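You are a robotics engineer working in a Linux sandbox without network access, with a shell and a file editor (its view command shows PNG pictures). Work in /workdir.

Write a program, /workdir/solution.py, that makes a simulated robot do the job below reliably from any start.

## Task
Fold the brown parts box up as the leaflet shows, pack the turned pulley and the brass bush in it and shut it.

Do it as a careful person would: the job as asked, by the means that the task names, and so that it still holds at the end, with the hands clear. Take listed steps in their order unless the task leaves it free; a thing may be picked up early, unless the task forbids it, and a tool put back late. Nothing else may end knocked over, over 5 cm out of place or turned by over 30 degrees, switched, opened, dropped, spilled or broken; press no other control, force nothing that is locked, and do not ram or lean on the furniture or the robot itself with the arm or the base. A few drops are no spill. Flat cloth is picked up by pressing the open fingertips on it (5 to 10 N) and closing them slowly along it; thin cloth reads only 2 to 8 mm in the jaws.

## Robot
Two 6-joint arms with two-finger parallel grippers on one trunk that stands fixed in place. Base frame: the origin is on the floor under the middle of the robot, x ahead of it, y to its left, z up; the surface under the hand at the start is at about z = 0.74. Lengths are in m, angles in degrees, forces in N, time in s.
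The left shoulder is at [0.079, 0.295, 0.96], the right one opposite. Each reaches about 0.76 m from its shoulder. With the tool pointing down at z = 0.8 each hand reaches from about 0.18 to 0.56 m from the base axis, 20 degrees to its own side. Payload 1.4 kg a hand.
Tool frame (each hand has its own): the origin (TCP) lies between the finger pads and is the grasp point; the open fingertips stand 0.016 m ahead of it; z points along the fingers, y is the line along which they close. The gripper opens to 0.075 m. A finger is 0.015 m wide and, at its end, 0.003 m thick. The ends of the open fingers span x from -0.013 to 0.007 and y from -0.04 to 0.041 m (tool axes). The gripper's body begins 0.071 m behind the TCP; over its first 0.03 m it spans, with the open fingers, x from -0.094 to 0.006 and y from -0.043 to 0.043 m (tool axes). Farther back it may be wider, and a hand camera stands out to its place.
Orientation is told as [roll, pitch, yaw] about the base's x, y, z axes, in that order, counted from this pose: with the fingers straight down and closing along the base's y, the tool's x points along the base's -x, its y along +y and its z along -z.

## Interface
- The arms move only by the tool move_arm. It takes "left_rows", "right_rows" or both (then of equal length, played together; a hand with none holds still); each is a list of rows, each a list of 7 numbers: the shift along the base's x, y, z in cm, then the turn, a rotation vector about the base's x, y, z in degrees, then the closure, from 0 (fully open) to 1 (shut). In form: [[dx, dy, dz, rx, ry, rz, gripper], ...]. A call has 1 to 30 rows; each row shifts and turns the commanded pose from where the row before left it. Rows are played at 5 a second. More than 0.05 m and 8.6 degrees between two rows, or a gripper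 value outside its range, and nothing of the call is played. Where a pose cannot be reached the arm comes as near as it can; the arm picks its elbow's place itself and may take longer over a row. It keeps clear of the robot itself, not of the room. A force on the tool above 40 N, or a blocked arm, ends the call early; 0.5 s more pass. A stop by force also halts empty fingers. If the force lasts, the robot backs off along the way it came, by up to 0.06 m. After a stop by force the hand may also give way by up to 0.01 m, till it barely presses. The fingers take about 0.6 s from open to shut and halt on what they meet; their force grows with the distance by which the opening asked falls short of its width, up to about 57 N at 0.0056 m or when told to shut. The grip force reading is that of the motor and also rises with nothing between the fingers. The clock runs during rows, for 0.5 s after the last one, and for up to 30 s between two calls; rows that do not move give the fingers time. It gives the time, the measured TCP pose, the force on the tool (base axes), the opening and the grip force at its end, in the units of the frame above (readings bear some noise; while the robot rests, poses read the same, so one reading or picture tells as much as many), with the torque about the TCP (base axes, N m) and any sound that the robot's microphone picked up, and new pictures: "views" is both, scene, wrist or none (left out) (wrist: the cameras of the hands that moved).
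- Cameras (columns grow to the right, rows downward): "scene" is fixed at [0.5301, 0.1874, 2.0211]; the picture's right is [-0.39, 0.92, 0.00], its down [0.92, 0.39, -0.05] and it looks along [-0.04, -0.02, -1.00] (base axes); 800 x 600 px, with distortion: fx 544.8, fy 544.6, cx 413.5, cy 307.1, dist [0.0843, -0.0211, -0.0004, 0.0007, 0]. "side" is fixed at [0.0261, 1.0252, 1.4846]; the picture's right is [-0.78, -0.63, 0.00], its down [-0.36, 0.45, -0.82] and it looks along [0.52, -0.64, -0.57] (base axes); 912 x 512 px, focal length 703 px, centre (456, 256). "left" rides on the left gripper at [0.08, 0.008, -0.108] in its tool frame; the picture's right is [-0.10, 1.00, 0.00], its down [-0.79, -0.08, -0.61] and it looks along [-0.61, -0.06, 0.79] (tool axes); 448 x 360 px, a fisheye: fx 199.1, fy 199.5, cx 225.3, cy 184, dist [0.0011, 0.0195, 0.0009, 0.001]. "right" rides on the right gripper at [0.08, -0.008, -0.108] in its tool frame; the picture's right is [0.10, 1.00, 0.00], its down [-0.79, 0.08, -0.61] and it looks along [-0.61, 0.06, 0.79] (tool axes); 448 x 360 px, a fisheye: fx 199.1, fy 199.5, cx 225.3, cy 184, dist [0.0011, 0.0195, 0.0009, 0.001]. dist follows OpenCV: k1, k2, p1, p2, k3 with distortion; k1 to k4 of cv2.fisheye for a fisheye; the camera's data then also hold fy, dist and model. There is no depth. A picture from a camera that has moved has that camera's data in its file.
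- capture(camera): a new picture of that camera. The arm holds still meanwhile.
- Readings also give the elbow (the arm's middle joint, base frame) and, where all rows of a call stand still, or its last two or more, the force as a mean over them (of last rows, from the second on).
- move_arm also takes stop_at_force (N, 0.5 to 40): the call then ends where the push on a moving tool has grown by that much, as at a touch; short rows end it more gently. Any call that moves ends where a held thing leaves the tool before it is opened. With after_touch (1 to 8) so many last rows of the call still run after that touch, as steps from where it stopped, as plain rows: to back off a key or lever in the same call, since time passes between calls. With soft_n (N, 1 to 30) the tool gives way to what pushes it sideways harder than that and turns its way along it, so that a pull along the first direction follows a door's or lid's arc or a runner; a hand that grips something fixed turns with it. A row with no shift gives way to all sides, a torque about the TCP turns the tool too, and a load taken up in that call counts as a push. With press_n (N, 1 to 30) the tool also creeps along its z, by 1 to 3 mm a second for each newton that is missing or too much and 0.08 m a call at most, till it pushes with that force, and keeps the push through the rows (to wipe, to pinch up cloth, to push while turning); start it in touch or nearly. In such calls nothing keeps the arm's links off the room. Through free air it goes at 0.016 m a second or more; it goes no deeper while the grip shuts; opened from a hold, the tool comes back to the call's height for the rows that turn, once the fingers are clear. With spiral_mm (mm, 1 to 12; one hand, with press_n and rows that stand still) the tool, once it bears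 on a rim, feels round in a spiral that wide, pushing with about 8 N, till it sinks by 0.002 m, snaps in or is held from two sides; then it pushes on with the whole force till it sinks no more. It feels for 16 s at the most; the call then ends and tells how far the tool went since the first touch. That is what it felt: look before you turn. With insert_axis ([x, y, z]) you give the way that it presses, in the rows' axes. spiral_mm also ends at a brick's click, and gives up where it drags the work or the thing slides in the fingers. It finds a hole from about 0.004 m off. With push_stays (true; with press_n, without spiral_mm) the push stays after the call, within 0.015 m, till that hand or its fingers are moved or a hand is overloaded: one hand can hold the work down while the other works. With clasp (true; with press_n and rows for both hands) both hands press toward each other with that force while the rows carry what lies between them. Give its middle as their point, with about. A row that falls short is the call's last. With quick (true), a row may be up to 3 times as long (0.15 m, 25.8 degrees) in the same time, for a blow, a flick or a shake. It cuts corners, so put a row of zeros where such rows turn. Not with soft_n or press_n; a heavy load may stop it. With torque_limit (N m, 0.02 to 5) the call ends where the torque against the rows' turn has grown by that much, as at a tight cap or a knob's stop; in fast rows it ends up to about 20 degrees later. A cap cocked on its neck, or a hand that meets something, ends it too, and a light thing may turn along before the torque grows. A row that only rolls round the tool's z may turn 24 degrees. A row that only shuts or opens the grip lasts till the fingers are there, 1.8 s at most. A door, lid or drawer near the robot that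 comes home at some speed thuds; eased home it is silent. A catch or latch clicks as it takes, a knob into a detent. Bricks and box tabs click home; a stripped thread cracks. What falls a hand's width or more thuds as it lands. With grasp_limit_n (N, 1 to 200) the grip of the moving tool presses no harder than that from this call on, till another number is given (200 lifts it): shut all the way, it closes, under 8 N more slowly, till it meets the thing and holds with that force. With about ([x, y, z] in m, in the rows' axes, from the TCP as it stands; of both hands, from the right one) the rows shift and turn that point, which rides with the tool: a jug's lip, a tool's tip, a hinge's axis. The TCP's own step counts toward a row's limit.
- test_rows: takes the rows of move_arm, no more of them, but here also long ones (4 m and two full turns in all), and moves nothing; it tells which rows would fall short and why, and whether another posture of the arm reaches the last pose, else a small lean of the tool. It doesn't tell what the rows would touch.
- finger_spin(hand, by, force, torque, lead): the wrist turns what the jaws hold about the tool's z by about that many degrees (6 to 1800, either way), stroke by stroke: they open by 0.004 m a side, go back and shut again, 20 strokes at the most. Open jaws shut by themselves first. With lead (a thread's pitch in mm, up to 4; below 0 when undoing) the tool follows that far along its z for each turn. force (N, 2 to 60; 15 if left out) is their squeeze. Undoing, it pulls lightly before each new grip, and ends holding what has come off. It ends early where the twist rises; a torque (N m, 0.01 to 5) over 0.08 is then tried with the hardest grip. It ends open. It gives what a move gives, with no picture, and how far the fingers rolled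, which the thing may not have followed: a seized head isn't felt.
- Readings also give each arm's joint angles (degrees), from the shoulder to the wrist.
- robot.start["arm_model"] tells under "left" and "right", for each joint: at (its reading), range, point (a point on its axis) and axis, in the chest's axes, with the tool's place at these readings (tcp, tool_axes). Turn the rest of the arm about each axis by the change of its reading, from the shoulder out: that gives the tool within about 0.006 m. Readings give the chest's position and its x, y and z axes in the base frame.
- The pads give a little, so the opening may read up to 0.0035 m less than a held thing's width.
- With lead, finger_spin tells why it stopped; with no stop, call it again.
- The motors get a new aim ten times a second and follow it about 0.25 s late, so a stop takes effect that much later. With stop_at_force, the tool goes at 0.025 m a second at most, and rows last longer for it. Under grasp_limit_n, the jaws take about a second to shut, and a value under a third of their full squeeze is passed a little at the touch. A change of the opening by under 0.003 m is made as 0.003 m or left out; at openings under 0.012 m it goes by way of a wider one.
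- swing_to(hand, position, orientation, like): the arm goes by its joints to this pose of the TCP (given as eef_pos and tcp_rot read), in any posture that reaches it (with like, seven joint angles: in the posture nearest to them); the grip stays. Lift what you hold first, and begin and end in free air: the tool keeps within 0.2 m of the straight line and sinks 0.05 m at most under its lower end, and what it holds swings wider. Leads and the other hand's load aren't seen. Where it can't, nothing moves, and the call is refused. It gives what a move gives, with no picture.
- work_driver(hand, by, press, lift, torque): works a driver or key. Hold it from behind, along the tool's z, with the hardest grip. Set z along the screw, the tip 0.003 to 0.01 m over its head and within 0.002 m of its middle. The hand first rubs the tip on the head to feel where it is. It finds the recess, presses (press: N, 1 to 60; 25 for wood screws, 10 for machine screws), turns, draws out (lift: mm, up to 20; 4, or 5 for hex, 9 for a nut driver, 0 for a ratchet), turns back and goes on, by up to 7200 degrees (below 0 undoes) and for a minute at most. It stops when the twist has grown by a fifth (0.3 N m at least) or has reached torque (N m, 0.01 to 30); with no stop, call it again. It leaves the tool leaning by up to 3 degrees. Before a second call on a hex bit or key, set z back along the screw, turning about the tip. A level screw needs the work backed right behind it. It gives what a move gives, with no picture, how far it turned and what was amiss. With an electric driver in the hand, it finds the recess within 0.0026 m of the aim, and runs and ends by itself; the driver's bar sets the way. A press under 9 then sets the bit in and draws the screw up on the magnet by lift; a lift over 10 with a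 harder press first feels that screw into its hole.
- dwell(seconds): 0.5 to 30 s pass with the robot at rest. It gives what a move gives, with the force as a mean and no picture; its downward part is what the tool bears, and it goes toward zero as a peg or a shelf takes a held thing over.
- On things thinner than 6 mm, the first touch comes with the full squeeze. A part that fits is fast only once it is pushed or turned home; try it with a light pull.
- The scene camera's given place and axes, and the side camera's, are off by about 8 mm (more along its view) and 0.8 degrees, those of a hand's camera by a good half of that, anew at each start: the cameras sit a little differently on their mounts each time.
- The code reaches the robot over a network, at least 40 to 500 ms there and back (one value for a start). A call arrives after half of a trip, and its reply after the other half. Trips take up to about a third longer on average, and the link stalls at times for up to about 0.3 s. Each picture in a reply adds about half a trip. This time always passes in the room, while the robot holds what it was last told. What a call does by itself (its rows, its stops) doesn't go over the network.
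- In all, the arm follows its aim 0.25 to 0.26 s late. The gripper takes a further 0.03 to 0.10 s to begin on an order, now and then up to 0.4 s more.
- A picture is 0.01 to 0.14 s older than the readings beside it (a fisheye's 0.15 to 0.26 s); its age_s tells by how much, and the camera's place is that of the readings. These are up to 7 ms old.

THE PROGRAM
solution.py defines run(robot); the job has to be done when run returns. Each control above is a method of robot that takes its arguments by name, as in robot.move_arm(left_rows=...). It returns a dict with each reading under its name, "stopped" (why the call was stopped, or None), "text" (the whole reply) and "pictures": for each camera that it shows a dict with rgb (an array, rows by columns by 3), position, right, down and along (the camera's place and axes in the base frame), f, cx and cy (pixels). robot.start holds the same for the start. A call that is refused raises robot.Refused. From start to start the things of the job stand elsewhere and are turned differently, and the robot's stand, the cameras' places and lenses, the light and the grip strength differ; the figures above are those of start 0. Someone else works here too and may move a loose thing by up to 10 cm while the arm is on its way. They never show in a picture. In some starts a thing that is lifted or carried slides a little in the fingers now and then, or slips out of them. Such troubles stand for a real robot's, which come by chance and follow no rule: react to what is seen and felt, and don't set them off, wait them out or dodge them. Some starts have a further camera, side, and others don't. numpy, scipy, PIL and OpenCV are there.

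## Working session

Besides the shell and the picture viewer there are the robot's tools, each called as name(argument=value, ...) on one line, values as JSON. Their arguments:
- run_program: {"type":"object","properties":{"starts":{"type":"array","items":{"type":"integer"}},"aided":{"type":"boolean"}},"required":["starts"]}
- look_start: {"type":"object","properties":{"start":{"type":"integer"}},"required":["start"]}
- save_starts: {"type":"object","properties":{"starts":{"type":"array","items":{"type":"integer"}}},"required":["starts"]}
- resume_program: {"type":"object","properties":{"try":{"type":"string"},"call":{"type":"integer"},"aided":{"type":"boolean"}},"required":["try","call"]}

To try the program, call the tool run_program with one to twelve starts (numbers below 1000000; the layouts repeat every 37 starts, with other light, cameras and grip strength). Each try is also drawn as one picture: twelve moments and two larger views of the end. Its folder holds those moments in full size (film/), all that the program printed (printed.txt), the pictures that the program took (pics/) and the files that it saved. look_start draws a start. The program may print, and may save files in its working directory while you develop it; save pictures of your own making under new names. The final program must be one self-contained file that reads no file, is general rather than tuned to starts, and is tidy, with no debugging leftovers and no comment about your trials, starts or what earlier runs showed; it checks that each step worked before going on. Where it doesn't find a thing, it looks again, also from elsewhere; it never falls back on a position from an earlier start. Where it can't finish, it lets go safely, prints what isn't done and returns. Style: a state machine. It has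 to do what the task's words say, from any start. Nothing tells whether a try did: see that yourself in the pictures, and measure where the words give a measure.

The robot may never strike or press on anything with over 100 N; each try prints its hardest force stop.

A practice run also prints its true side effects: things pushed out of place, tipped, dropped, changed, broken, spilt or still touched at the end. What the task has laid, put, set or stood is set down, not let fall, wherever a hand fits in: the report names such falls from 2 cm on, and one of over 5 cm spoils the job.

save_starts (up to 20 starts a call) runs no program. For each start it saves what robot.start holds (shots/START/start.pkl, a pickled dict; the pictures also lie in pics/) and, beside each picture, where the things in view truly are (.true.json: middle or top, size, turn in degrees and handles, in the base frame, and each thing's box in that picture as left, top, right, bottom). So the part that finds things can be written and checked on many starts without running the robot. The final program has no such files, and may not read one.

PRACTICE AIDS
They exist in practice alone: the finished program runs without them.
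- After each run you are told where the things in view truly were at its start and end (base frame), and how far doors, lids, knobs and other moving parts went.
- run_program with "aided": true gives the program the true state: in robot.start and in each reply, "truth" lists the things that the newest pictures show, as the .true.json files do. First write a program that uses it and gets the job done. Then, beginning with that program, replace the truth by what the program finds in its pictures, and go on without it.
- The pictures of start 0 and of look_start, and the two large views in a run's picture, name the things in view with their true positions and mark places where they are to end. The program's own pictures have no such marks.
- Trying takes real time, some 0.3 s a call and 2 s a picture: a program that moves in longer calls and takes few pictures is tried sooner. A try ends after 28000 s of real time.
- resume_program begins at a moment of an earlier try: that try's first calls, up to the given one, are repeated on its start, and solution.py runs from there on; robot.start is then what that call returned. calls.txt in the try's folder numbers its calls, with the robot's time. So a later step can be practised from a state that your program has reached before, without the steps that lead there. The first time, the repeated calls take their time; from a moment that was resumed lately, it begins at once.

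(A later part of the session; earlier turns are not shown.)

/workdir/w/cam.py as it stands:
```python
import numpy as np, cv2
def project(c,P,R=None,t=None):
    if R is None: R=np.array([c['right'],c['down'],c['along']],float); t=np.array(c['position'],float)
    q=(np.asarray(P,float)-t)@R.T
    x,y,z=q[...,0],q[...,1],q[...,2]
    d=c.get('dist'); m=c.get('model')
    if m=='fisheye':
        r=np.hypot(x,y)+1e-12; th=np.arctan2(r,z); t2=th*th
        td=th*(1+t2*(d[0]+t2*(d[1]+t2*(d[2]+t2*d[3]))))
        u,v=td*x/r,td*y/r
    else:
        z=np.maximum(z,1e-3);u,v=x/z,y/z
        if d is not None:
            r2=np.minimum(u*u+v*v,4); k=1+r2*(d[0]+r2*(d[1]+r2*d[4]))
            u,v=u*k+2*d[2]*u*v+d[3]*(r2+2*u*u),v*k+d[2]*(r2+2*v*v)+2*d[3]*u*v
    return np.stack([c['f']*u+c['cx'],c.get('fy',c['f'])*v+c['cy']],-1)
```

```bash
cd /workdir; cat w/core.py
```

```text
import numpy as np, cv2, pickle
from lib import rv,rx,ry,rz,rpy,R0,to_rpy,IDX
from cam import project
from fit import fit,camR,draw
np.set_printoptions(precision=1,suppress=True,linewidth=200)
SIDES=('left','right'); TABLE=0.74
import builtins,os
def print(*a):
    if os.path.basename(os.path.dirname(os.getcwd()))=='runs':
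        with open('out.txt','a') as f: builtins.print(*a,file=f)
    else: builtins.print(*a)
def vr(R):
    w=np.array([R[2,1]-R[1,2],R[0,2]-R[2,0],R[1,0]-R[0,1]])/2; s=np.linalg.norm(w)
    if s<1e-3 and np.trace(R)<0: return cv2.Rodrigues(R)[0].ravel()
    return w*np.arctan2(s,(np.trace(R)-1)/2)/s if s>1e-12 else w
def cross(a,b): return np.stack([a[...,1]*b[...,2]-a[...,2]*b[...,1],a[...,2]*b[...,0]-a[...,0]*b[...,2],a[...,0]*b[...,1]-a[...,1]*b[...,0]],-1)
def skew(v): return np.array([[0,-v[2],v[1]],[v[2],0,-v[0]],[-v[1],v[0],0]])
D=np.radians
# offsets 6, sag 3, backlash 6, camera turn 3, camera shift 3, base tilt 2, base shift 3, links 2
PRIOR=np.r_[D([1,1,1,2,2,2]),D([.1,.15,.6]),D([.1]*6),D([.45]*3),[.002,.002,.004],D([.6,.6]),[.002]*3,[.0015]*2]
MEAN=np.r_[np.zeros(6),D([.03,0,.4]),D([-.15,-.05,-.03,-.06,-.1,-.08]),np.zeros(13)]
NP=len(PRIOR)
STIFF=np.array([80,80,80,10,10,10.])
TIP=np.array([-0.002,0,0.016])
class Arm:
    point=TIP
    def __init__(s,side,start):
        m=start['arm_model'][side]; chest=np.array([0,0,0.96]); s.side=side
        s.at=D(np.array(m['at'])[IDX]); s.rng=D(np.array(m['range'])[IDX])
        s.pt=np.array(m['point'])[IDX]+chest; s.ax=np.array(m['axis'])[IDX]; s.ax/=np.linalg.norm(s.ax,axis=1)[:,None]
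        s.p=np.array(m['tcp'])+chest; u,_,v=np.linalg.svd(np.array(m['tool_axes']).T); s.R=u@v
        s.th=MEAN.copy(); s.play=np.zeros(6); s.q=s.at.copy(); s.grip=0.
        s.read(start); s.aim=s.q.copy(); s.push=np.zeros(6); s.cmd=(np.array(start[side+'_eef_pos']),rpy(*start[side+'_tcp_rot']))
        c=start['pictures'][side]; p,R=s.cmd
        s.camR=R.T@camR(c).T; s.camp=R.T@(c['position']-p)
        s.band=D([.35,1.2,.8,.75,.75,.62]); s.bias=D([.1,.15,.1,0,0,.1])
    def chain(s,q):
        R=np.eye(3);t=np.zeros(3);A=np.empty((6,3));P=np.empty((6,3))
        for i in range(6):
            A[i]=R@s.ax[i];P[i]=R@s.pt[i]+t
            R=R@rv(s.ax[i]*(q[i]-s.at[i])); t=P[i]-R@s.pt[i]
        return R@s.p+t,R@s.R,A,P
    @staticmethod
    def weight(R,A,P):
        c=np.array([(P[1]+P[2])/2,(P[2]+P[3])/2,P[4],P[5]+R[:,2]*.02]); m=np.array([1.2,1.,.45,1.1])*9.8
        return np.array([A[i]@(m[i-1:,None]*np.c_[P[i,1]-c[i-1:,1],c[i-1:,0]-P[i,0],np.zeros(5-i)]).sum(0) for i in (1,2,3)])
    def true(s,q,play=0,th=None):
        th=s.th if th is None else th
        _,R,A,P=s.chain(q); d=th[:6]+th[9:15]*play; d[1:4]+=th[6:9]*s.weight(R,A,P)
        p,R,A,P=s.chain(q+d)
        p=p+th[26]*(P[2]-P[1])/.264+th[27]*(P[3]-P[2])/.252
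        B=rv([th[21],th[22],0])
        return B@(p-P[0])+P[0]+th[23:26],B@R,A,P
    def camera(s,q,play,th=None):
        th=s.th if th is None else th
        p,R,_,_=s.true(q,play,th)
        return p+R@(s.camp+th[18:21]),R@s.camR@rv(th[15:18])
    def solve(s,p,R,q,model=None,n=40):
        model=model or s.true; q=q.copy()
        for _ in range(n):
            pp,RR,A,P=model(q); e=np.r_[p-pp,.2*vr(R@RR.T)]
            if e@e<1e-9: break
            J=np.vstack([cross(A,pp-P).T,.2*A.T])
            d=J.T@np.linalg.solve(J@J.T+2e-5*np.eye(6),e)
            q=np.clip(q+d*min(1,.4/np.abs(d).max()),s.rng[:,0]+.02,s.rng[:,1]-.02)
        return q,np.sqrt(e@e)
    def read(s,r):
        q=D(np.array(r[s.side+'_joint angles'])[IDX])
        q2,e=s.solve(np.array(r[s.side+'_eef_pos']),rpy(*r[s.side+'_tcp_rot']),q,s.chain,5)
        if np.abs(q2-q).max()<.02: q=q2
        s.play=np.clip(s.play+(q-s.q)/D(.25),-1,1); s.q=q
        s.force=np.array(r[s.side+'_contact_force']); s.opening=r[s.side+'_opening']
    def tip(s,q=None):
        p,R,_,_=s.true(s.q if q is None else q,s.play if q is None else 0); return p+R@s.point,R
    load=np.zeros(3)
    def path(s,wps,step,turn):
        """waypoints (tip, R, grip, step, force) -> joint steps"""
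        q=s.aim; p,R=s.tip(q); g=s.grip; F=s.load; out=[]
        for wp in wps:
            p1,R1,g1,st,F1=(*wp,None,None,None,None)[:5]
            p1=p if p1 is None else np.array(p1,float); R1=R if R1 is None else R1; g=g if g1 is None else g1
            F1=np.zeros(3) if F1 is None else np.array(F1,float); st=st or step
            w=vr(R1@R.T); n=int(max(1,np.ceil(np.linalg.norm(p1-p)/st-.01),np.ceil(np.linalg.norm(w)/D(turn)-.01),np.ceil(np.linalg.norm(F1-F)/4-.01)))
            for k in range(1,n+1):
                Rk=rv(w*k/n)@R; q,e=s.solve(p+(p1-p)*k/n-Rk@s.point,Rk,q)
                if e>.002 and k==n: print('!! reach',s.side,'%.1f'%(e*1e3),np.degrees(q))
                out.append((q,g,F+(F1-F)*k/n))
            p,R,F=p1,R1,F1
        return out
    def torque(s,q,F):
        p,R,A,P=s.chain(q); return cross(A,p+R@s.point-P)@F
    def row(s,q,g,F,ff=1):
        s.push=np.clip(s.push+(q-s.aim)/D(.1),-1,1)*ff; s.aim=q; s.grip=g; s.load=F
        p,R,_,_=s.chain(q+s.push*s.band-s.bias+s.torque(q,F)/STIFF)
        r=np.r_[(p-s.cmd[0])*100,np.degrees(vr(R@s.cmd[1].T))]; s.cmd=(p,R)
        return r
    def felt(s):
        """force that the tip exerts, from how far the joints trail their command"""
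        p,R,A,P=s.chain(s.q); J=cross(A,p+R@s.point-P); W=1/(s.band*STIFF)
        tau=STIFF*(s.aim-s.q)+s.torque(s.aim,s.load)
        return np.linalg.lstsq(J*W[:,None],tau*W,rcond=None)[0]
class Rig:
    def __init__(s,robot):
        s.r=robot; s.last=robot.start; s.arm={h:Arm(h,robot.start) for h in SIDES}; s.log=[]
        s.P=np.diag(np.r_[PRIOR,PRIOR,.02,.02,.05]**2); s.box=np.zeros(3); s.angles={}
    def __getstate__(s): return {k:v for k,v in s.__dict__.items() if k not in('r','log','last')}
    def save(s,name): pickle.dump(s,open(name+'.pkl','wb')); print('SAVED',name,s.last['time'])
    def B(s): return rz(np.degrees(s.box[2]))
    def W(s,x,y,z): return s.B()@np.array([x,y,z])/1e3+[s.box[0],s.box[1],TABLE]
    def toB(s,p): return s.B().T@(p-np.array([s.box[0],s.box[1],TABLE]))*1e3
    def play(s,paths,rest=0,views='none',ff=1,**k):
        n=max(len(p) for p in paths.values())+rest; rows={h:[] for h in paths}
        for i in range(n):
            st={h:p[min(i,len(p)-1)] for h,p in paths.items()}
            r={h:s.arm[h].row(*st[h],ff) for h in paths}
            m=int(max(1,*[np.ceil(max(np.linalg.norm(v[:3])/4.9,np.linalg.norm(v[3:])/8.5)) for v in r.values()]))
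            for h in paths: rows[h]+=[[*map(float,r[h]/m),float(st[h][1])]]*m
        n=len(next(iter(rows.values())))
        for i in range(0,n,30):
            s.took(s.r.move_arm(**{h+'_rows':r[i:i+30] for h,r in rows.items()},views=views if i+30>=n else 'none',**k))
            extra=[l for l in s.last['text'].split('\n') if not any(l.startswith(x) for x in('stops so far','time','left_','right_','chest','left joints','right joints'))]
            if extra: print('   >>',s.last['time'],extra)
            if s.last['stopped']:
                print('STOP',s.last['stopped'])
                for h in SIDES:
                    a=s.arm[h]; a.aim=a.q.copy(); a.cmd=a.chain(a.q)[:2]; a.push[:]=0; a.load=np.zeros(3)
                if 'held thing' in s.last['stopped']: break
                raise RuntimeError('stopped')
        return s.last
    def took(s,r):
        s.last=r
        for a in s.arm.values(): a.read(r)
        s.log.append(dict(r,arms={h:(a.q,a.aim,a.push.copy(),a.play,a.cmd) for h,a in s.arm.items()},box=s.box.copy()))
        s.truth(r)
    def truth(s,r):
        for t in r.get('truth',[]):
            n=t['name'].replace('brown parts box','').strip()
            if 'now' in t: s.angles[n]=t['now']
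            elif n=='': s.tbox=t
    def move(s,left=None,right=None,step=.03,turn=7,**k):
        return s.play({h:s.arm[h].path(w,step,turn) for h,w in(('left',left),('right',right)) if w},**k)
    def go(s,h,wps,**k): return s.move(**{h:wps},**k)
    def cap(s,c):
        r=s.r.capture(camera=c); s.log.append(dict(r,arms={h:(a.q,a.aim,a.push.copy(),a.play,a.cmd) for h,a in s.arm.items()},box=s.box.copy())); s.truth(r); return r['pictures'][c]
    def show(s,h,tag=''):
        a=s.arm[h]; p,R=a.tip(); pa,Ra=a.tip(a.aim)
        print(tag,h[0],'t',s.last['time'],'tip',s.toB(p),'err',s.B().T@(p-pa)*1e3,'felt',s.B().T@a.felt(),'F',s.B().T@a.force,'op',round(a.opening*1e3,1))
    def ang(s,tag=''):
        print(tag,'box',s.tbox['centre'],s.tbox['yaw'],s.tbox['tilt'],{''.join(w[0] for w in k.split()):round(v) for k,v in sorted(s.angles.items()) if abs(v)>.5})
    def predict(s,h,x):
        a=s.arm[h]; i=SIDES.index(h)*NP; t,R=a.camera(a.q,a.play,x[i:i+NP]); B=rz(np.degrees(x[-1]))
        return B.T@(t-[x[-3],x[-2],TABLE]),B.T@R
    def see(s,h,c,quiet=False):
        a=s.arm[h]; x=np.r_[s.arm['left'].th,s.arm['right'].th,s.box]
        t,R=s.predict(h,x); Rm,tm,info=fit(c,R.T,t); Rm=Rm.T
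        if len(info['r'])<80 or np.median(np.abs(info['r']))>.4: print('bad fit',len(info['r'])); return False
        i=SIDES.index(h)*NP; idx=[*range(i,i+NP),-3,-2,-1]; H=np.zeros((6,len(x)))
        for k in idx:
            d=np.zeros(len(x)); d[k]=1e-5; t1,R1=s.predict(h,x+d); H[:,k]=np.r_[t1-t,vr(R.T@R1)]/1e-5
        e=np.r_[tm-t,vr(R.T@Rm)]; Jq=H[:,i:i+6]
        N=info['cov']*4+Jq@Jq.T*D(.06)**2+np.diag([3e-4]*3+[D(.05)]*3)**2
        S=H@s.P@H.T+N; K=s.P@H.T@np.linalg.inv(S); x=x+K@e; s.P=s.P-K@S@K.T
        s.arm['left'].th,s.arm['right'].th,s.box=x[:NP],x[NP:2*NP],x[-3:]
        p=s.toB(a.tip()[0])/1e3
        if not quiet: print('see',h[0],len(info['r']),'innov at tip',(e[:3]+np.cross(R@e[3:],p-t))*1e3,np.degrees(e[3:]),'chi %.1f'%(e@np.linalg.solve(S,e)))
        return True
def tool(az,lean=0,spin=0,side=0):
    """fingers down, leaning so that they point `lean` deg toward azimuth az; spin about own z"""
    return rz(az)@rx(side)@ry(-lean)@rz(spin)@R0
def calibrate(g,h,n=8):
    a=g.arm[h]; sg=1 if h=='left' else -1
    V=[(0,0,.12,0,0,0),(-.04,.05,.07,-20,50,15),(-.04,-.05,.07,20,70,-15),(.03,.0,.05,25,-20,20),(.0,.05,.06,-10,-70,-20),(-.06,-.04,.04,15,-50,0),(0,0,.04,30,0,-20),(-.03,0,.03,0,20,20)]
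    for dx,dy,z,lean,spin,side in V[:n]:
        p=np.array([g.box[0]+dx,g.box[1]+dy+sg*.03,TABLE+z]); az=np.degrees(np.arctan2(p[1]-sg*.3,p[0]-.06))
        r=g.go(h,[(p,tool(az,lean,spin,side),0)],rest=3,views='wrist'); g.see(h,r['pictures'][h]); g.show(h)
def park(g,h,grip=None):
    sg=1 if h=='left' else -1; p,R=g.arm[h].tip(g.arm[h].aim)
    g.go(h,[([p[0],p[1],max(p[2],.88)],None,None),([.27,sg*.3,.92],tool(0),grip)])
def load(path,robot):
    g=pickle.load(open('/workdir/runs/'+path+'.pkl','rb')); g.r=robot; g.last=robot.start; g.log=[]
    if robot.start:
        for h,a in g.arm.items():
            d=np.linalg.norm(a.chain(a.q)[0]-robot.start[h+'_eef_pos'])
            if d>.006: raise RuntimeError('state mismatch %s %.3f'%(h,d))
    return g
def bt(g,az=90,lean=0,spin=0,side=0):
    """tool() in box axes"""
    return g.B()@tool(az,lean,spin,side)
def press(g,h,x,y,R,depth=12,z=3):
    g.go(h,[(g.W(x,y,z+40),R,1),(g.W(x,y,z+3),R,1,.012),(g.W(x,y,z-depth),R,1,.005)],rest=1); g.show(h,'press')

def finger(sign,grip): return TIP+[0,sign*.0376*(1-grip),0]
# name: parent, pivot (x,y), axis
HINGE={'ls':('',(-91.5,0),(0,1)),'rs':('',(91.5,0),(0,-1)),'lfe':('ls',(0,-58.3),(-1,0)),'rfe':('rs',(0,-58.3),(-1,0)),'lbe':('ls',(0,58.3),(1,0)),'rbe':('rs',(0,58.3),(1,0)),
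 'fw':('',(0,-61.5),(-1,0)),'wt':('fw',(0,-119.6),(-1,0)),'iw':('wt',(0,-126.4),(-1,0)),'bw':('',(0,61.5),(1,0)),'l':('bw',(0,119.6),(1,0)),'llw':('l',(-87,0),(0,1)),'rlw':('l',(87,0),(0,-1)),'lf':('l',(0,232.5),(1,0))}
def on(n,P,A):
    P=np.array(P,float)
    while n:
        par,pv,ax=HINGE[n]; o=np.array([*pv,1.5]); P=(P-o)@rv(np.array([*ax,0.])*D(A.get(n,0))).T+o; n=par
    return P
def A(g): return {''.join(w[0] for w in k.split()):v for k,v in g.angles.items()}
def angle_at(n,p,r0,ang):
    """hinge angle at which a point lying like r0 on panel n points at p"""
    th=np.arange(0,200,.25); P=np.array([on(n,r0,dict(ang,**{n:t})) for t in th]); return th[np.argmin(np.linalg.norm(P-p,axis=1))]
def dump(g,name='log'): pickle.dump([{k:v for k,v in r.items() if k not in('pictures',)} for r in g.log],open(name+'.pkl','wb'))

def wp(g,P,R=None,grip=None,step=None,F=(0,0,0)): return (g.W(*P),R,grip,step and step/1e3,g.B()@np.array(F,float))
def normal(n,ang): return on(n,(0,0,2.5),ang)-on(n,(0,0,1.5),ang)
def resync(g):
    """box pose from truth"""
    t=g.tbox; g.box[:2]=t['centre'][:2]

def reset(g,h):
    a=g.arm[h]; p,R=a.chain(a.q)[:2]; o=to_rpy(R); g.took(g.r.swing_to(hand=h,position=list(map(float,p)),orientation=list(map(float,o))))
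    a.aim=a.q.copy(); a.cmd=(p,R); a.push[:]=0; a.load=np.zeros(3); print('reset',h,(a.chain(a.q)[0]-p)*1e3,g.last['time'])
```

```bash
cd /workdir; cat w/ops.py
```

```text
from core import *
Z=np.array([0,0,1.])
def other(h): return SIDES[h=='left']
def orient(g,h,u,lean,p=None,tilt=0,flip=None):
    """fingers close along u (box axes) and point `lean` deg toward -u; camera on the robot's side"""
    u=g.B()@np.array([*u[:2],0.]); t=np.cross(Z,u); sg=1 if h=='left' else -1
    rad=np.array([g.box[0]-.06,g.box[1]-.3*sg,0]) if p is None else np.array([p[0]-.06,p[1]-.3*sg,0])
    x=t if (t@rad<0)!=bool(flip) else -t
    R=np.column_stack([x,np.cross(-Z,x),-Z])
    return rv(np.cross(-Z,-x)*D(tilt))@rv(t*D(lean))@R
def pad(R,g,u,grip):
    """tool point on the pad of the finger that lies toward +u"""
    return TIP+[.005*(R[2,0]<-.05),np.sign(R[:,1]@g.B()@np.array([*u[:2],0.]))*.0376*(1-grip),0]
def up(g,h,z=110,grip=None):
    a=g.arm[h]; p=g.toB(a.tip(a.aim)[0]); g.go(h,[wp(g,p,None,None),wp(g,(p[0],p[1],z),None,grip)])
def hold(g,h,P,u,lean=12,F=18,z=3):
    a=g.arm[h]; a.point=TIP; R=orient(g,h,u,lean,g.W(*P,0))
    g.go(h,[wp(g,(*P,100),R,1),wp(g,(*P,z+12),R,1,20),wp(g,(*P,z),R,1,5),wp(g,(*P,z),R,1,5,(0,0,-F))],rest=1); g.show(h,'hold')
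def tru(g):
    P={'brown parts box':(0,0)}; T=g.tbox; old=g.box.copy(); g.box[:2]=T['centre'][:2]+g.off
    if abs((np.degrees(g.box[2])-T['yaw']+180)%360-180)>.7: g.box[2]=D(T['yaw'])
    print('   box moved',(g.box-old)*[1e3,1e3,57.3])
def poke(g,h,o,u,L,n,top=28,N=9,lean=15):
    a=g.arm[h]; o=np.array([*o,0.]); u=np.array([*u,0.]); R=orient(g,h,u,lean,g.W(*(o+u*L))); a.point=pad(R,g,u,.5)
    W=[wp(g,o+u*(L+10)+Z*90,R,.5),wp(g,o+u*(L+10)+Z*12,R,.5,20),wp(g,o+u*(L+7),R,.5,5),wp(g,o+u*(L+7),R,.5,5,-5*Z),wp(g,o+u*L,R,.5,4,-5*Z-2*u),wp(g,o+u*L,R,.5,4,-5*Z-N*u)]
    g.go(h,W); g.show(h,'bite')
    W=[]
    for t in np.linspace(0,top,8):
        d=u*np.cos(D(t))+Z*np.sin(D(t)); nn=Z*np.cos(D(t))-u*np.sin(D(t)); W.append(wp(g,o+d*L,R,.5,6,-N*d+nn*t/25))
    g.go(h,W,rest=1); g.show(h,'lift %.1f'%A(g).get(n,0)); g.took(g.r.dwell(seconds=5)); g.show(h,'held %.1f'%A(g).get(n,0))
    g.go(h,[wp(g,o+d*L,R,.5,6,-4*d),wp(g,o+u*(L+3)+Z*10,R,.5,8,-1*u),wp(g,o+u*(L+12)+Z*3,R,.5,8)]); g.ang('poked')
def foldover(g,h,o,u,L,n,t0,t1,k=.15,lean=25,secs=8,s=10,jam=0,tilt=0):
    a=g.arm[h]; o=np.array([*o,1.5]); u=np.array([*u,0.]); R=orient(g,h,u,lean,g.W(*(o+u*L)),tilt); a.point=pad(R,g,u,.5)
    def at(t,load=1,gap=0):
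        d=u*np.cos(D(t))+Z*np.sin(D(t)); nn=Z*np.cos(D(t))-u*np.sin(D(t)); f=max(t,90-lean); P=o+d*L-nn*(1.5+gap)-s*(u*np.cos(D(f))+Z*np.sin(D(f)))
        P=P-nn*3*max(0,np.sin(D(t-90+lean)))
        P[2]=max(P[2],.5); return wp(g,P,R,.5,10,load*(nn*(k*D(.4*t+8)/(L-s)*1e3+jam*max(0,t-131))-d*np.interp(t,[30,70],[2,0])))
    g.go(h,[wp(g,o+u*(L+10)-Z*.5,R,.5,8)]+[at(t) for t in np.linspace(t0,t1,int((t1-t0)/8))],rest=1); g.show(h,'fold %.1f'%A(g).get(n,0))
    g.took(g.r.dwell(seconds=secs)); top=A(g).get(n,0)
    g.go(h,[at(t,0) for t in np.linspace(t1,.6*t1-14,6)]); p=g.toB(a.tip(a.aim)[0]); g.go(h,[wp(g,p+(u*np.sin(D(lean))+Z*np.cos(D(lean)))*60,R,.5)]); g.ang('folded from %.1f'%top)

def dirn(n,v,ang): return on(n,np.array(v,float),ang)-on(n,np.zeros(3),ang)
def grasp(g,n,P,along,ang,sign):
    """tool pose for pads on both faces of panel n at flat point P, fingers pointing along flat direction `along`"""
    z=g.B()@dirn(n,(*along,0),ang); y=sign*g.B()@dirn(n,Z,ang)
    return on(n,(*P,1.5),ang),np.column_stack([np.cross(y,z),y,z])
def roll6(g,h,P,R):
    """wrist roll that a pose needs, unlimited"""
    p=g.W(*P); sg=1 if h=='left' else -1; a=g.arm[h]; az=np.degrees(np.arctan2(p[1]-.3*sg,p[0]-.06))
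    return (np.degrees(np.arctan2(-R[1,0],-R[0,0]))-az+180)%360-180
def ear(g,h,sx,sy,top=142,secs=8,r=38,side=88,now=0):
    a=g.arm[h]; n='lr'[sx>0]+'fb'[sy>0]+'e'; a.point=TIP
    def at(t,sign,w,lift=0,s=side):
        P,R=grasp(g,n,(sx*(127+lift),sy*(58.3+r)),(-sx,0),{n:t,n[0]+'s':s},sign); return P,R,1-w/75.2
    for stage in range(2):
        best=None
        for sign in (1,-1):
            j=[roll6(g,h,*at(t,sign,0)[:2]) for t in range(int(now),top+1,2)]
            ok=np.cumprod(np.abs(j)<108).sum()
            if best is None or ok>best[0]: best=(ok,sign)
        sign=best[1]; end=min(top,now+2*best[0]); P,R,gr=at(now,sign,40,50,88)
        g.go(h,turn_to(g,h,P,R,gr)+[wp(g,*at(now,sign,40,0,88),15)],turn=8); g.go(h,[wp(g,*at(now,sign,0,0,88))]); g.show(h,'pinch')
        g.go(h,[wp(g,*at(t,sign,0),15) for t in np.linspace(now,end,int((end-now)/7)+2)],rest=1); g.show(h,'ear %.1f side %.1f'%(A(g).get(n,0),A(g)[n[0]+'s']))
        g.took(g.r.dwell(seconds=secs if end==top else 5)); t=A(g).get(n,0); now=.65*(end-12)
        g.go(h,[wp(g,*at(t,sign,0),15) for t in np.linspace(end,now,int((end-now)/7)+2)]+[wp(g,*at(now,sign,0,0,92))]); g.go(h,[wp(g,*at(now,sign,25,0,90))]); g.go(h,[wp(g,*at(now,sign,25,50,90))]); g.ang('ear from %.1f'%t)
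        if end==top: break
SPH=np.array([[-.002,0,.008,.006],[-.037,.01,-.043,.005],[-.037,-.01,-.043,.005],[.006,.066,-.072,.006],[.006,-.066,-.072,.006],[-.087,.056,-.066,.01],[-.087,-.056,-.066,.01],[-.048,.043,-.09,.007],[-.048,-.043,-.09,.007],[-.045,0,-.155,.032],[.093,0,-.126,.009],[.037,0,-.123,.006],[-.045,0,-.175,.034],[-.097,0,-.112,.006]])
RAD=np.r_[SPH[:,3],.035,.05,.025,.025,.025]
def balls(a,q):
    p,R,_,P=a.chain(q); f=P[3]-P[2]; e=(P[4]-P[3])/.084; y=np.cross(f,Z); n=np.cross(e,y/np.linalg.norm(y))
    return np.vstack([p+SPH[:,:3]@R.T,P[4]+.01*e-.026*n,P[3]+.009*e,P[3]-.15*f,P[3]-.3*f,P[3]-.5*f])
def clear(g,Q):
    B={h:balls(g.arm[h],Q.get(h,g.arm[h].aim)) for h in SIDES}
    d=(np.linalg.norm(B['left'][:,None]-B['right'],axis=2)-RAD[:,None]-RAD).min()
    return d,min((np.hypot(np.maximum(C[:,0]-.158,0),np.maximum(C[:,2]-.889,0))-RAD).min() for C in B.values())
_play=Rig.play
def play(s,paths,*a,**k):
    n=max(len(p) for p in paths.values()); c=np.array([clear(s,{h:p[min(i,len(p)-1)][0] for h,p in paths.items()}) for i in range(n)]).min(0)
    if c.min()<.012: print('!! clearance',c*1e3)
    r=_play(s,paths,*a,**k)
    if 'out of reach' in r['text']: raise RuntimeError('short')
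    return r
Rig.play=play
def head(g,h,psi,lean=0,toward=0):
    """heading psi, fingers pointing lean deg toward azimuth `toward` (both in box axes, deg from X)"""
    t=np.array([np.sin(D(toward)),-np.cos(D(toward)),0]); return g.B()@rv(t*D(lean))@rz(psi)@R0
def turn_to(g,h,P,R,grip=None):
    a=g.arm[h]; p,R0_=a.tip(a.aim); j0=roll6(g,h,g.toB(p),R0_); j1=roll6(g,h,P,R)
    return ([wp(g,(g.toB(p)+P)/2,rz(-(j1-j0)/2)@R,grip)] if abs(j1-j0)>110 else [])+[wp(g,P,R,grip)]
def hold2(g,h,P,R,F=18,z=3):
    a=g.arm[h]; a.point=TIP
    g.go(h,turn_to(g,h,(*P,110),R,1)+[wp(g,(*P,z+12),R,1,20),wp(g,(*P,z),R,1,5),wp(g,(*P,z),R,1,5,(0,0,-F))],rest=1,turn=8); g.show(h,'hold')
def pick(g,h,p,R,z=.004):
    a=g.arm[h]; a.point=TIP; p=np.array([p[0],p[1],TABLE+z])
    g.go(h,[(p+Z*.1,R,0),(p+Z*.03,R,0,.02),(p,R,0,.008)],rest=1); g.go(h,[(p,R,1)],rest=3); print('pick',a.opening); g.go(h,[(p+Z*.1,R,1,.015)])
def put(g,h,p,R,z=.004):
    a=g.arm[h]; p=np.array([p[0],p[1],TABLE+z]); w=1-(a.opening+.012)/.0752
    g.go(h,[(p+Z*.1,R,1),(p+Z*.02,R,1,.02),(p,R,1,.005)],rest=1); g.go(h,[(p,R,w)]); g.go(h,[(p+Z*.1,R,w,.015)])
def carry(g,h,n,P,along,ang,path):
    a=g.arm[h]; a.point=TIP; old=g.box.copy(); best=None
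    for sign in (1,-1):
        j=[]
        for b in [old]+path: g.box=np.array(b); j.append(abs(roll6(g,h,*grasp(g,n,P,along,ang,sign))))
        if best is None or max(j)<best[0]: best=(max(j),sign)
    g.box=old; T,R=grasp(g,n,P,along,ang,best[1]); back=-g.B().T@R[:,2]
    g.go(h,turn_to(g,h,T+back*60,R,.45)+[wp(g,T,R,.45,15)],turn=8); g.go(h,[wp(g,T,R,1)]); g.show(h,'carry'); W=[]
    for b0,b1 in zip([old]+path,path):
        b0,b1=np.array(b0),np.array(b1)
        for t in np.linspace(0,1,int(max(np.linalg.norm((b1-b0)[:2])/.015,abs(b1[2]-b0[2])/D(4)))+2)[1:]:
            g.box=b0+(b1-b0)*t; T,R=grasp(g,n,P,along,ang,best[1]); W.append(wp(g,T+Z,R,1))
    g.go(h,W,rest=1); g.go(h,[wp(g,T,R,.7)]); g.go(h,[wp(g,T+back*60,R,.7,15)]); tru(g)
def ik(g,h,p,R):
    a=g.arm[h]; sg=1 if h=='left' else -1; w=p-.2*R[:,2]-.044*R[:,0]; az=np.arctan2(w[1]-.3*sg,w[0]-.06)
    j=(np.arctan2(-R[1,0],-R[0,0])-az+np.pi)%(2*np.pi)-np.pi
    q=np.array([-sg*az,D(45),D(90),D(45),D(90),np.clip(sg*j,-2,2)]); return a.solve(p-R@a.point,R,q,n=80)
def fly(g,h,p,R,grip=None,**k):
    a=g.arm[h]; q,e=ik(g,h,np.array(p,float),R)
    if e>.002: print('!! fly',h,e,np.degrees(q)); raise RuntimeError('fly')
    n=int(np.abs(q-a.aim).max()/D(6))+2; q0=a.aim; grip=a.grip if grip is None else grip
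    return g.play({h:[(q0+(q-q0)*t,grip,np.zeros(3)) for t in np.linspace(0,1,n)[1:]]},**k)
def turn_to(g,h,P,R,grip=None):
    P=np.array(P,float); fly(g,h,g.W(P[0],P[1],max(P[2],110)),R,grip); return [wp(g,P,R,grip)]
def home(g,h):
    up(g,h,max(120,g.toB(g.arm[h].tip()[0])[2])); g.arm[h].point=TIP; fly(g,h,(.3,.28 if h=='left' else -.28,.9),tool(0))
def front(g,h='right'):
    a=g.arm[h]; o=other(h)
    hold2(g,o,(-25,15),head(g,o,0,15,-90),18); tru(g)
    R=orient(g,h,(0,-1),15,g.W(0,-184,0)); g.go(h,turn_to(g,h,(0,-190,100),R,.5))
    poke(g,h,(0,-126.4),(0,-1),57.2,'iw',top=34)
    lean=25; u=np.array([0,-1.,0]); R=orient(g,h,u,lean,g.W(0,-184,0)); a.point=pad(R,g,u,.5)
    W=[wp(g,(0,-194,1),R,.5,8)]; f=u*np.sin(D(lean))+Z*np.cos(D(lean))
    for t in (4,10,20,30,40,50,60):
        ang=dict(fw=t,wt=.45*t,iw=.4*t); E=on('iw',(0,-183.6,0),ang); ab=t*1.85
        d=dirn('iw',u,ang); P=E-12*(f if ab<90-lean else d); P[2]=max(P[2],.5); W.append(wp(g,P,R,.5,8,dirn('iw',Z,ang)*1.5))
    g.go(h,W); g.took(g.r.dwell(seconds=3)); g.ang()
    p=g.toB(a.tip(a.aim)[0]); g.go(h,[wp(g,p+(0,-70,5),R,.5,15)]); g.ang()
def roll(g,h='right',X=10,r=35):
    a=g.arm[h]
    def at(ang,lean,w=None):
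        Ai=on('iw',(X,-126.4-r,0),ang); w=w or min(70,(Ai[1]+63+1.5)/np.cos(D(lean)))
        P=Ai+np.array([0,np.cos(D(lean)),np.sin(D(lean))])*(-w/2); return P,head(g,h,0,lean,90),1-w/75.2
    a.point=TIP
    P,R,gr=at(dict(fw=25,wt=0,iw=0),30,60); g.go(h,[wp(g,P+(0,-30,20),R,gr,15),wp(g,P+(0,0,10),R,gr,10)])
    for fw,t,lean,w in ((45,0,30,60),(60,10,30,60),(72,25,30,60),(78,45,30,55),(80,65,30,55),(82,85,30,55),(85,100,30,None),(88,112,28,None),(90,125,24,None),(90,140,20,None),(90,152,14,None),(90,162,9,None),(90,170,5,None)):
        ang=dict(fw=fw,wt=t/2,iw=t/2); g.go(h,[wp(g,*at(ang,lean,w),6,dirn('iw',Z,ang)*min(4,t/15+1))]); g.show(h,'%d %d'%(fw,t)); g.ang()
        if t in (85,140): g.cap('right')
    g.save('roll')
    P,R,gr=at(dict(fw=90,wt=90,iw=90),2); g.go(h,[wp(g,P,R,gr,4)]); g.ang(); g.go(h,[wp(g,P,R,1,4)],rest=3); g.show(h); g.ang(); print(g.angles)
    g.go(h,[wp(g,P,R,.6,4)]); g.go(h,[wp(g,P+(0,0,80),R,.6,10)]); g.ang()
def poke(g,h,o,u,L,n,top=50,N=9,lean=9,secs=4,grow=0,tilt=0):
    a=g.arm[h]; o=np.array([*o,0.]); u=np.array([*u,0.]); R=orient(g,h,u,lean,g.W(*(o+u*L)),tilt); a.point=pad(R,g,u,.5)
    W=[wp(g,o+u*(L+10)+Z*12,R,.5,20),wp(g,o+u*(L+5),R,.5,5),wp(g,o+u*(L+5),R,.5,5,-3*Z),wp(g,o+u*L,R,.5,4,-3*Z-2*u),wp(g,o+u*L,R,.5,4,-4*Z-N*u)]
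    g.go(h,W); g.show(h,'bite'); t0=0; lead=0
    def at(t,N,T):
        d=u*np.cos(D(t))+Z*np.sin(D(t)); nn=Z*np.cos(D(t))-u*np.sin(D(t)); return wp(g,o+d*(L+grow*t/60),orient(g,h,u,lean-max(0,t-30)*.4,g.W(*(o+u*L)),tilt),.5,6,-N*d+nn*T)
    for t1 in (top/2,top*.8,top,top):
        g.go(h,[at(t,np.interp(t,[10,30],[N,6.5]),min(1.5,t/15)+lead) for t in np.linspace(t0,t1,int((t1-t0)/4)+2)[1:]],rest=1); t0=t1
        v=g.toB(a.tip()[0])-o; now=np.degrees(np.arctan2(v[2],v@u)); lead+=(t1-now)*.08; g.show(h,'lift %.0f r %.0f lead %.1f'%(now,np.hypot(v[2],v@u),lead)); g.ang()
    g.took(g.r.dwell(seconds=secs)); g.ang('held')
    d=u*np.cos(D(top))+Z*np.sin(D(top)); g.go(h,[at(top,3,0),at(top*.75,2,0),at(top*.5,1,0),wp(g,o+u*(L+25)+Z*d[2]*L*.7,R,.5,12)]); g.ang('poked')
def curl(g,h='right'):
    assert A(g)['wt']>3 or 'Dry' in str(g.r)
    a=g.arm[h]; lean=30; u=np.array([0,-1.,0]); R=orient(g,h,u,lean,g.W(0,-184,0)); a.point=pad(R,g,u,.5); B=A(g)
    W=[wp(g,(0,-200,20),R,.5,12),wp(g,(0,-195,3),R,.5,8)]; f=u*np.sin(D(lean))+Z*np.cos(D(lean))
    for t in (0,10,20,30,40,50,60,66):
        ang=dict(fw=t,wt=B['wt']+min(t,20)*.45,iw=B['iw']+min(t,20)*.4); E=on('iw',(0,-183.6,0),ang); ab=sum(ang.values())
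        d=dirn('iw',u,ang); P=E-20*(f if ab<90-lean else d); P[2]=max(P[2],3); W.append(wp(g,P,R,.5,8,dirn('iw',Z,ang)*1.5*(t>0)))
    g.go(h,W); g.took(g.r.dwell(seconds=3)); g.ang('curl')
    p=g.toB(a.tip(a.aim)[0]); g.go(h,[wp(g,p+(0,-80,5),R,.5,15)]); g.ang()
def liftchain(g,h,top=55):
    a=g.arm[h]; a.point=TIP; f=A(g)['lf']
    def at(b,w,back=0):
        ang=dict(bw=b,lf=min(f,120-b)); P,R=grasp(g,'lf',(0,232.5+32+back),(0,-1),ang,1)
        if abs(roll6(g,h,P,R))>100: P,R=grasp(g,'lf',(0,232.5+32+back),(0,-1),ang,-1)
        return P,R,1-w/75.2
    g.go(h,turn_to(g,h,*at(0,30,50))+[wp(g,*at(0,30),12)]); g.go(h,[wp(g,*at(0,0))]); g.show(h,'pinch')
    g.go(h,[wp(g,*at(b,0),12) for b in np.linspace(0,top,6)],rest=1); g.took(g.r.dwell(seconds=6)); g.ang('up')
    g.go(h,[wp(g,*at(b,0),12) for b in np.linspace(top,.6*(top-12),4)]); b=.6*(top-12); g.go(h,[wp(g,*at(b,30))]); g.go(h,[wp(g,*at(b,30,50))]); g.ang('left')
def pushlid(g,h,seq,s=100,lean=30):
    a=g.arm[h]; u=np.array([0,1.,0]); R=orient(g,h,u,lean,g.W(0,100,0)); a.point=pad(R,g,u,.5); f=u*np.sin(D(lean))+Z*np.cos(D(lean))
    def at(b,l,F):
        ang=dict(bw=b,l=l); E=on('l',(0,232.5,0),ang); d=dirn('l',u,ang); P=E-min(112.9-s,12+b/5)*(f if b+l<90-lean else d); P[2]=max(P[2],2)
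        return wp(g,P,R,.5,10,dirn('l',Z,ang)*F-d*np.interp(b,[30,70],[3,0]))
    for part in seq:
        g.go(h,[at(*x) for x in part],rest=1); g.show(h,str(part[-1])); g.ang()
def fold2(g,h,o,u,L,n,t0,t1,k=.15,lean=25,secs=8,s=12,jam=0,tilt=0):
    a=g.arm[h]; o=np.array([*o,1.5]); u=np.array([*u,0.]); c=g.W(*(o+u*L)); R=orient(g,h,u,lean,c); a.point=pad(R,g,u,.5)
    f=u*np.sin(D(lean))+Z*np.cos(D(lean)); d=lambda t:u*np.cos(D(t))+Z*np.sin(D(t))
    g.go(h,[wp(g,o+u*(L+9)+Z*6,R,.5,10),wp(g,o+u*(L+7)-Z*1.5,R,.5,5,-3*Z)],rest=1); z=g.toB(a.tip()[0])[2]+.7
    E=o+d(t0)*L-d(t0+90)*1.5; s0=max(0,(E[2]-1)/f[2])
    def at(t,load=1):
        ss=np.interp(t,[40,80],[s0,s]); P=o+d(t)*L-d(t+90)*1.5-ss*d(max(t,90-lean))-d(t+90)*3*max(0,np.sin(D(t-90+lean)))+Z*(z-1)
        return wp(g,P,orient(g,h,u,lean,c,tilt*np.interp(t,[40,100],[0,1])),.5,8,load*(d(t+90)*(k*D(.4*t+8)/(L-ss)*1e3*min(1,(t-t0)/15)+jam*max(0,t-131))-d(t)*np.interp(t,[40,70,100],[5,2,0])))
    P=o+u*(L+6); P[2]=z; g.go(h,[wp(g,P,R,.5),at(t0,0),at(t0)]+[at(t) for t in np.linspace(t0,40,6)[1:]],rest=1); v=g.toB(a.tip()[0])-o; g.show(h,'z %.1f mid %.1f r %.1f'%(z,A(g).get(n,0),np.hypot(v@u,v[2])))
    g.go(h,[at(t) for t in np.linspace(40,t1,int((t1-40)/8))[1:]],rest=1); g.show(h,'fold %.1f'%A(g).get(n,0))
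    g.took(g.r.dwell(seconds=secs)); top=A(g).get(n,0)
    g.go(h,[at(t,0) for t in np.linspace(t1,.6*t1-14,6)]); p=g.toB(a.tip(a.aim)[0]); g.go(h,[wp(g,p+f*60,None,.5)]); g.ang('folded from %.1f'%top)
```

View /workdir/w/leaf0.png

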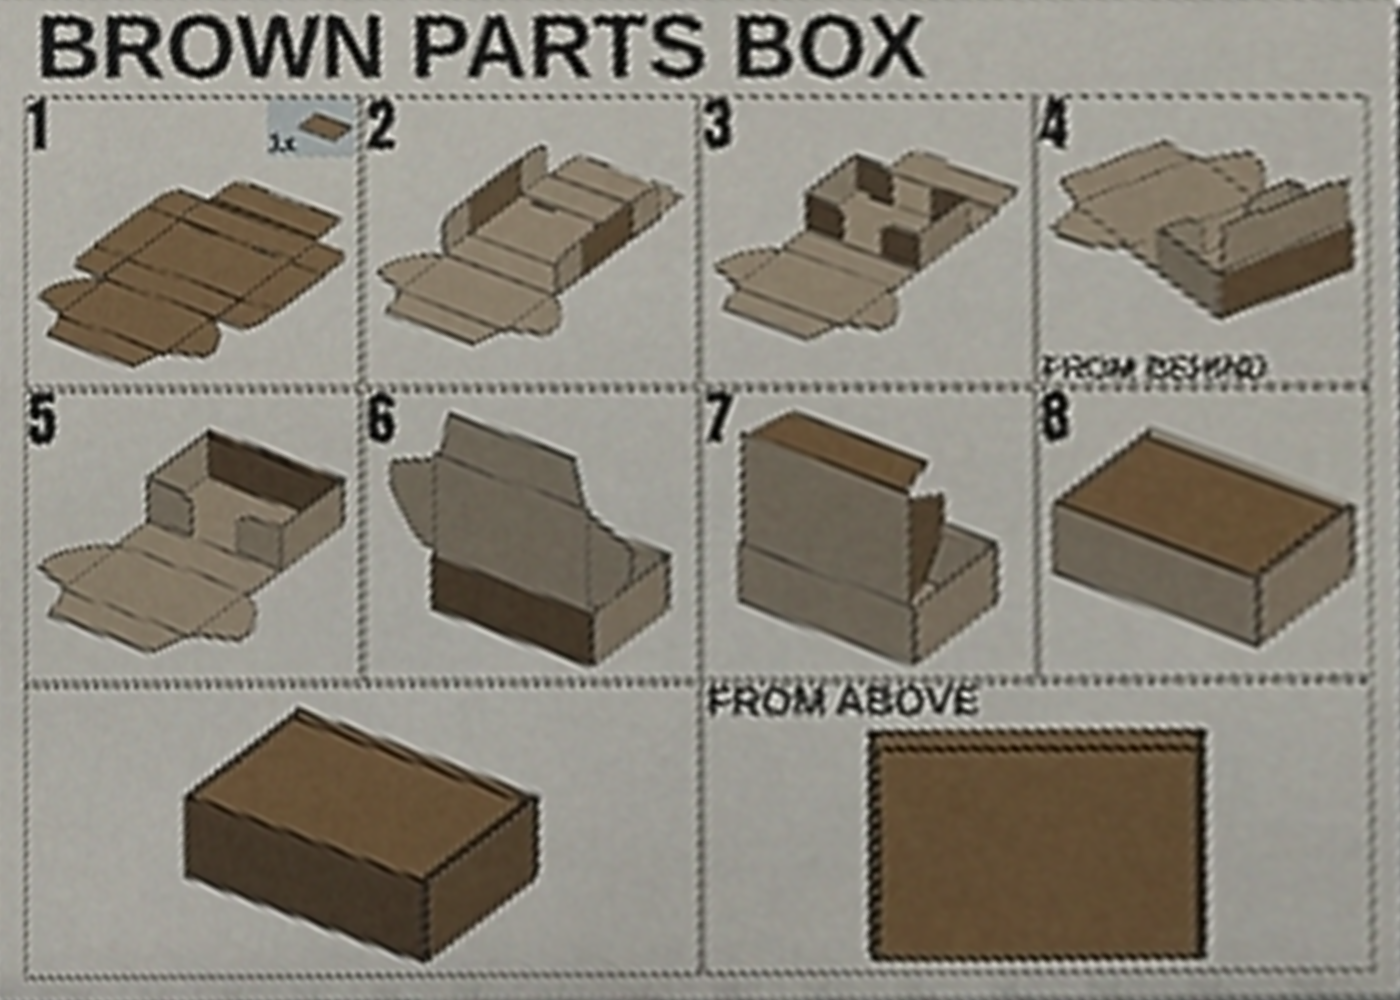

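```bash
cd /workdir; ls runs | tail -8; ls runs/054_start10 runs/054_start10/film runs/054_start10/pics | head -60; cat w/oo; w/oo | cut -c1-160 | grep -v '\^\^' | sed 's/lbe:[89]., //; s/rbe:[89]., //'; cat w/dry.py; cat w/lib.py w/cam.py
```

```text
047_start10
048_start10
049_start10
050_start10
051_start10
052_start10
053_start10
054_start10
runs/054_start10:
calls.txt
film
film.png
out.txt
pics
printed.txt
shut.pkl
solution.py
stop.pkl
tucked.pkl

runs/054_start10/film:
00_975s.png
01_975s.png
02_975s.png
03_1034s.png
04_1034s.png
05_1034s.png
06_1034s.png
07_1034s.png
08_1034s.png
09_1036s.png
10_1036s.png
11_1036s.png

runs/054_start10/pics:
471_right.json
471_right.png
#!/bin/bash
/workdir/w/o | sed -e "s/'//g" -e 's/box \[\(.*\), 0.74.\] /[\1] /' -e 's/ F \[.*\] op/ op/' -e 's/: /:/g' -e 's/  */ /g' -e 's/\(fw\|iw\|wt\|lfe\|rfe\|ls\|rs\):\(8[0-9]\|9[0-9]\),\? \?//g'
== runs/054_start10
 box moved [ 1. -5. -1.]
 [0.355, -0.075] -2.0 0 {bw:90, llw:91, l:54, lf:55, rlw:99, }
 box moved [ 1. -7. 0.]
 r t 983.8 tip [ -2.8 -37.5 127. ] err [-2.8 -3.6 -1.2] felt [ 0.1 0.9 -0.9] op 58.0
 [0.355, -0.075] -2.0 0 {bw:90, llw:91, l:55, lf:65, rlw:99, }
left off [0.355, -0.075] -2.0 0 {bw:90, llw:91, l:55, lf:67, rlw:99, }
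 l t 989.4 tip [-3.6 67.5 -1.6] err [-3.6 5.5 -1.6] felt [ 0.2 -0.3 -14.1] op 0.0
 [0.355, -0.075] -2.0 0 {bw:90, llw:91, l:55, lf:67, rlw:99, }
SAVED stop 989.4
!! clearance [11.1 95.4]
(55, 86, 1.5) r t 991.9 tip [ 0. -25.7 105.2] err [ 0. -0.6 0.7] felt [ 0.3 1.7 -0.7] op 50.7
 [0.356, -0.073] -2.0 0 {bw:89, llw:91, l:57, lf:79, rlw:99, }
(55, 116, 2.5) r t 993.4 tip [ -4.7 -24. 98.1] err [-4.8 -6.3 -2.5] felt [0.6 3.5 0. ] op 37.5
 [0.355, -0.073] -3.0 0 {bw:88, llw:91, l:64, lf:91, rlw:99, }
(63, 116, 2.5) r t 994.6 tip [ -4.9 -28.1 92. ] err [-4.9 -5.4 2.9] felt [ 0.8 4.2 -2. ] op 37.5
 [0.355, -0.073] -3.0 0 {bw:88, llw:91, l:67, lf:91, rlw:99, }
(69, 111, 2.5) r t 996.5 tip [ -4.1 -28.7 89.2] err [-4.1 -2. 9.1] felt [ 0.9 5.5 -6.1] op 40.3
 [0.355, -0.073] -3.0 0 {bw:88, llw:91, l:66, lf:94, rlw:99, }
 r t 998.3 tip [ 1.6 -39.3 82.6] err [1.6 2.1 0.6] felt [-0.1 -0.7 -1. ] op 62.2
open [0.355, -0.074] -3.0 0 {bw:90, llw:91, l:69, lf:61, rlw:99, }
SAVED tucked 998.3
 r t 1000.4 tip [ 0.5 -44.3 60.4] err [0.5 1.8 2.3] felt [ -0.1 0.1 -10.3] op 61.9
 [0.355, -0.074] -3.0 0 {bw:90, llw:91, l:86, lf:30, rlw:99, }
 [0.356, -0.074] -3.0 0 {bw:90, llw:91, l:86, lf:30, rlw:99, }
 [0.355, -0.079] -2.0 0 {bw:69, llw:91, l:54, lf:49, rlw:99, }
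 [0.354, -0.079] -2.0 0 {bw:67, llw:91, l:54, lf:50, rlw:99, }
SAVED shut 1033.9
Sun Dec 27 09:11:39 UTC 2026
stop:call 385 989.4 s move_arm
tucked:call 390 998.3 s move_arm
shut:call 395 1033.9 s dwell
import sys,os,re
sys.path.insert(0,'/workdir/w'); os.chdir('/tmp')
import core,ops,numpy as np
class Dry:
    start={}
    def dwell(s,**k): return None
def play(s,paths,rest=0,views='none',ff=1,**k):
    for h,p in paths.items():
        for st in p: s.arm[h].row(*st)
        s.arm[h].q=s.arm[h].aim.copy(); s.arm[h].opening=.0752*(1-s.arm[h].grip)
    s.last=dict(time=0,text='',stopped=None); return s.last
ops._play=play; core.Rig.took=lambda s,r:None; core.Rig.cap=lambda s,c:None; core.Rig.save=lambda s,n:print('--',n); core.Rig.show=lambda *a:None; core.Rig.ang=lambda *a:None; ops.tru=lambda g:None
ns={}; exec(open('/workdir/solution.py').read(),ns); ns['run'](Dry())
import numpy as np, cv2, pickle
from scipy.spatial.transform import Rotation as Rot
from cam import project
R0=np.diag([-1.,1,-1])
def rv(v): return cv2.Rodrigues(np.asarray(v,float))[0]
def vr(R): return Rot.from_matrix(R).as_rotvec()
def rx(a): return rv([np.radians(a),0,0])
def ry(a): return rv([0,np.radians(a),0])
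def rz(a): return rv([0,0,np.radians(a)])
def rpy(r,p,y): return rz(y)@ry(p)@rx(r)@R0
def to_rpy(R): return Rot.from_matrix(R@R0).as_euler('xyz',degrees=True)
IDX=[0,1,3,4,5,6]
class Kin:
    def __init__(s,m,chest):
        s.at=np.radians(np.array(m['at'])[IDX]); s.rng=np.radians(np.array(m['range'])[IDX])
        s.pt=np.array(m['point'])[IDX]+chest; s.ax=np.array(m['axis'])[IDX]; s.ax/=np.linalg.norm(s.ax,axis=1)[:,None]
        s.p=np.array(m['tcp'])+chest; u,_,v=np.linalg.svd(np.array(m['tool_axes']).T); s.R=u@v
    def fk(s,q,full=False):
        R=np.eye(3);t=np.zeros(3);A=[];P=[]
        for i in range(6):
            A.append(R@s.ax[i]);P.append(R@s.pt[i]+t)
            r=rv(s.ax[i]*(q[i]-s.at[i])); t=t+R@(s.pt[i]-r@s.pt[i]); R=R@r
        p=R@s.p+t
        if full: return p,R@s.R,np.array(A),np.array(P)
        return p,R@s.R
    def jac(s,q):
        p,R,A,P=s.fk(q,True)
        return p,R,np.vstack([np.cross(A,p-P).T,A.T])
    def ik(s,p,R,q=None,n=60):
        q=(s.at if q is None else q).copy()
        for _ in range(n):
            pp,RR,J=s.jac(q); e=np.r_[p-pp,0.2*cv2.Rodrigues(R@RR.T)[0].ravel()]
            if np.linalg.norm(e)<1e-5: break
            J[3:]*=0.2
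            d=J.T@np.linalg.solve(J@J.T+1e-4*np.eye(6),e); d*=min(1,0.4/np.abs(d).max())
            q=np.clip(q+d,s.rng[:,0],s.rng[:,1])
        return q,np.linalg.norm(e)
class Bot:
    def __init__(s,robot,model=None):
        s.r=robot; s.last=robot.start; s.log=[]
        s.cmd={h:[*s.pose(h),0.0] for h in ('left','right')}
        m=model or robot.start['arm_model']
        s.kin={h:Kin(m[h],np.array([0,0,0.96])) for h in m}
    def pose(s,h): return np.array(s.last[h+'_eef_pos']),rpy(*s.last[h+'_tcp_rot'])
    def q(s,h): return np.radians(np.array(s.last[h+'_joint angles'])[IDX])
    def rows(s,h,wps,step=0.03,turn=8):
        p,R,g=s.cmd[h]; out=[]
        for (p1,R1,g1) in wps:
            p1=p if p1 is None else np.array(p1,float); R1=R if R1 is None else R1; g1=g if g1 is None else g1
            w=np.degrees(vr(R1@R.T)); n=int(max(1,np.ceil(np.linalg.norm(p1-p)/step),np.ceil(np.linalg.norm(w)/turn)))
            out+=[[*((p1-p)*100/n),*(w/n),g1]]*n
            p,R,g=p1,R1,g1
        s.cmd[h]=[p,R,g]
        return [[float(x) for x in r] for r in out]
    def move(s,left=None,right=None,step=0.03,turn=8,views='none',**k):
        rows={h:s.rows(h,w,step,turn) for h,w in (('left',left),('right',right)) if w}
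        n=max(len(r) for r in rows.values())
        for h,r in rows.items(): r+=[[0,0,0,0,0,0,r[-1][6]]]*(n-len(r))
        for i in range(0,n,30):
            s.last=s.r.move_arm(**{h+'_rows':r[i:i+30] for h,r in rows.items()},views=views if i+30>=n else 'none',**k)
            s.last['cmd']={h:list(c) for h,c in s.cmd.items()}; s.last['rows']={h:r[i:i+30] for h,r in rows.items()}; s.log.append(s.last)
            if s.last['stopped']: print('STOP',s.last['stopped']); break
        return s.last
    def cap(s,c):
        r=s.r.capture(camera=c); s.log.append(r); return r
    def show(s,h,tag=''):
        p,R=s.pose(h); c=s.cmd[h]
        print(tag,h,'t',s.last['time'],'p',p,'err mm',np.round((p-c[0])*1000,1),'deg',np.round(np.degrees(vr(R@c[1].T)),1),'F',s.last[h+'_contact_force'],'op',s.last[h+'_opening'])
import numpy as np, cv2
def project(c,P,R=None,t=None):
    if R is None: R=np.array([c['right'],c['down'],c['along']],float); t=np.array(c['position'],float)
    q=(np.asarray(P,float)-t)@R.T
    x,y,z=q[...,0],q[...,1],q[...,2]
    d=c.get('dist'); m=c.get('model')
    if m=='fisheye':
        r=np.hypot(x,y)+1e-12; th=np.arctan2(r,z); t2=th*th
        td=th*(1+t2*(d[0]+t2*(d[1]+t2*(d[2]+t2*d[3]))))
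        u,v=td*x/r,td*y/r
    else:
        z=np.maximum(z,1e-3);u,v=x/z,y/z
        if d is not None:
            r2=np.minimum(u*u+v*v,4); k=1+r2*(d[0]+r2*(d[1]+r2*d[4]))
            u,v=u*k+2*d[2]*u*v+d[3]*(r2+2*u*u),v*k+d[2]*(r2+2*v*v)+2*d[3]*u*v
    return np.stack([c['f']*u+c['cx'],c.get('fy',c['f'])*v+c['cy']],-1)
```

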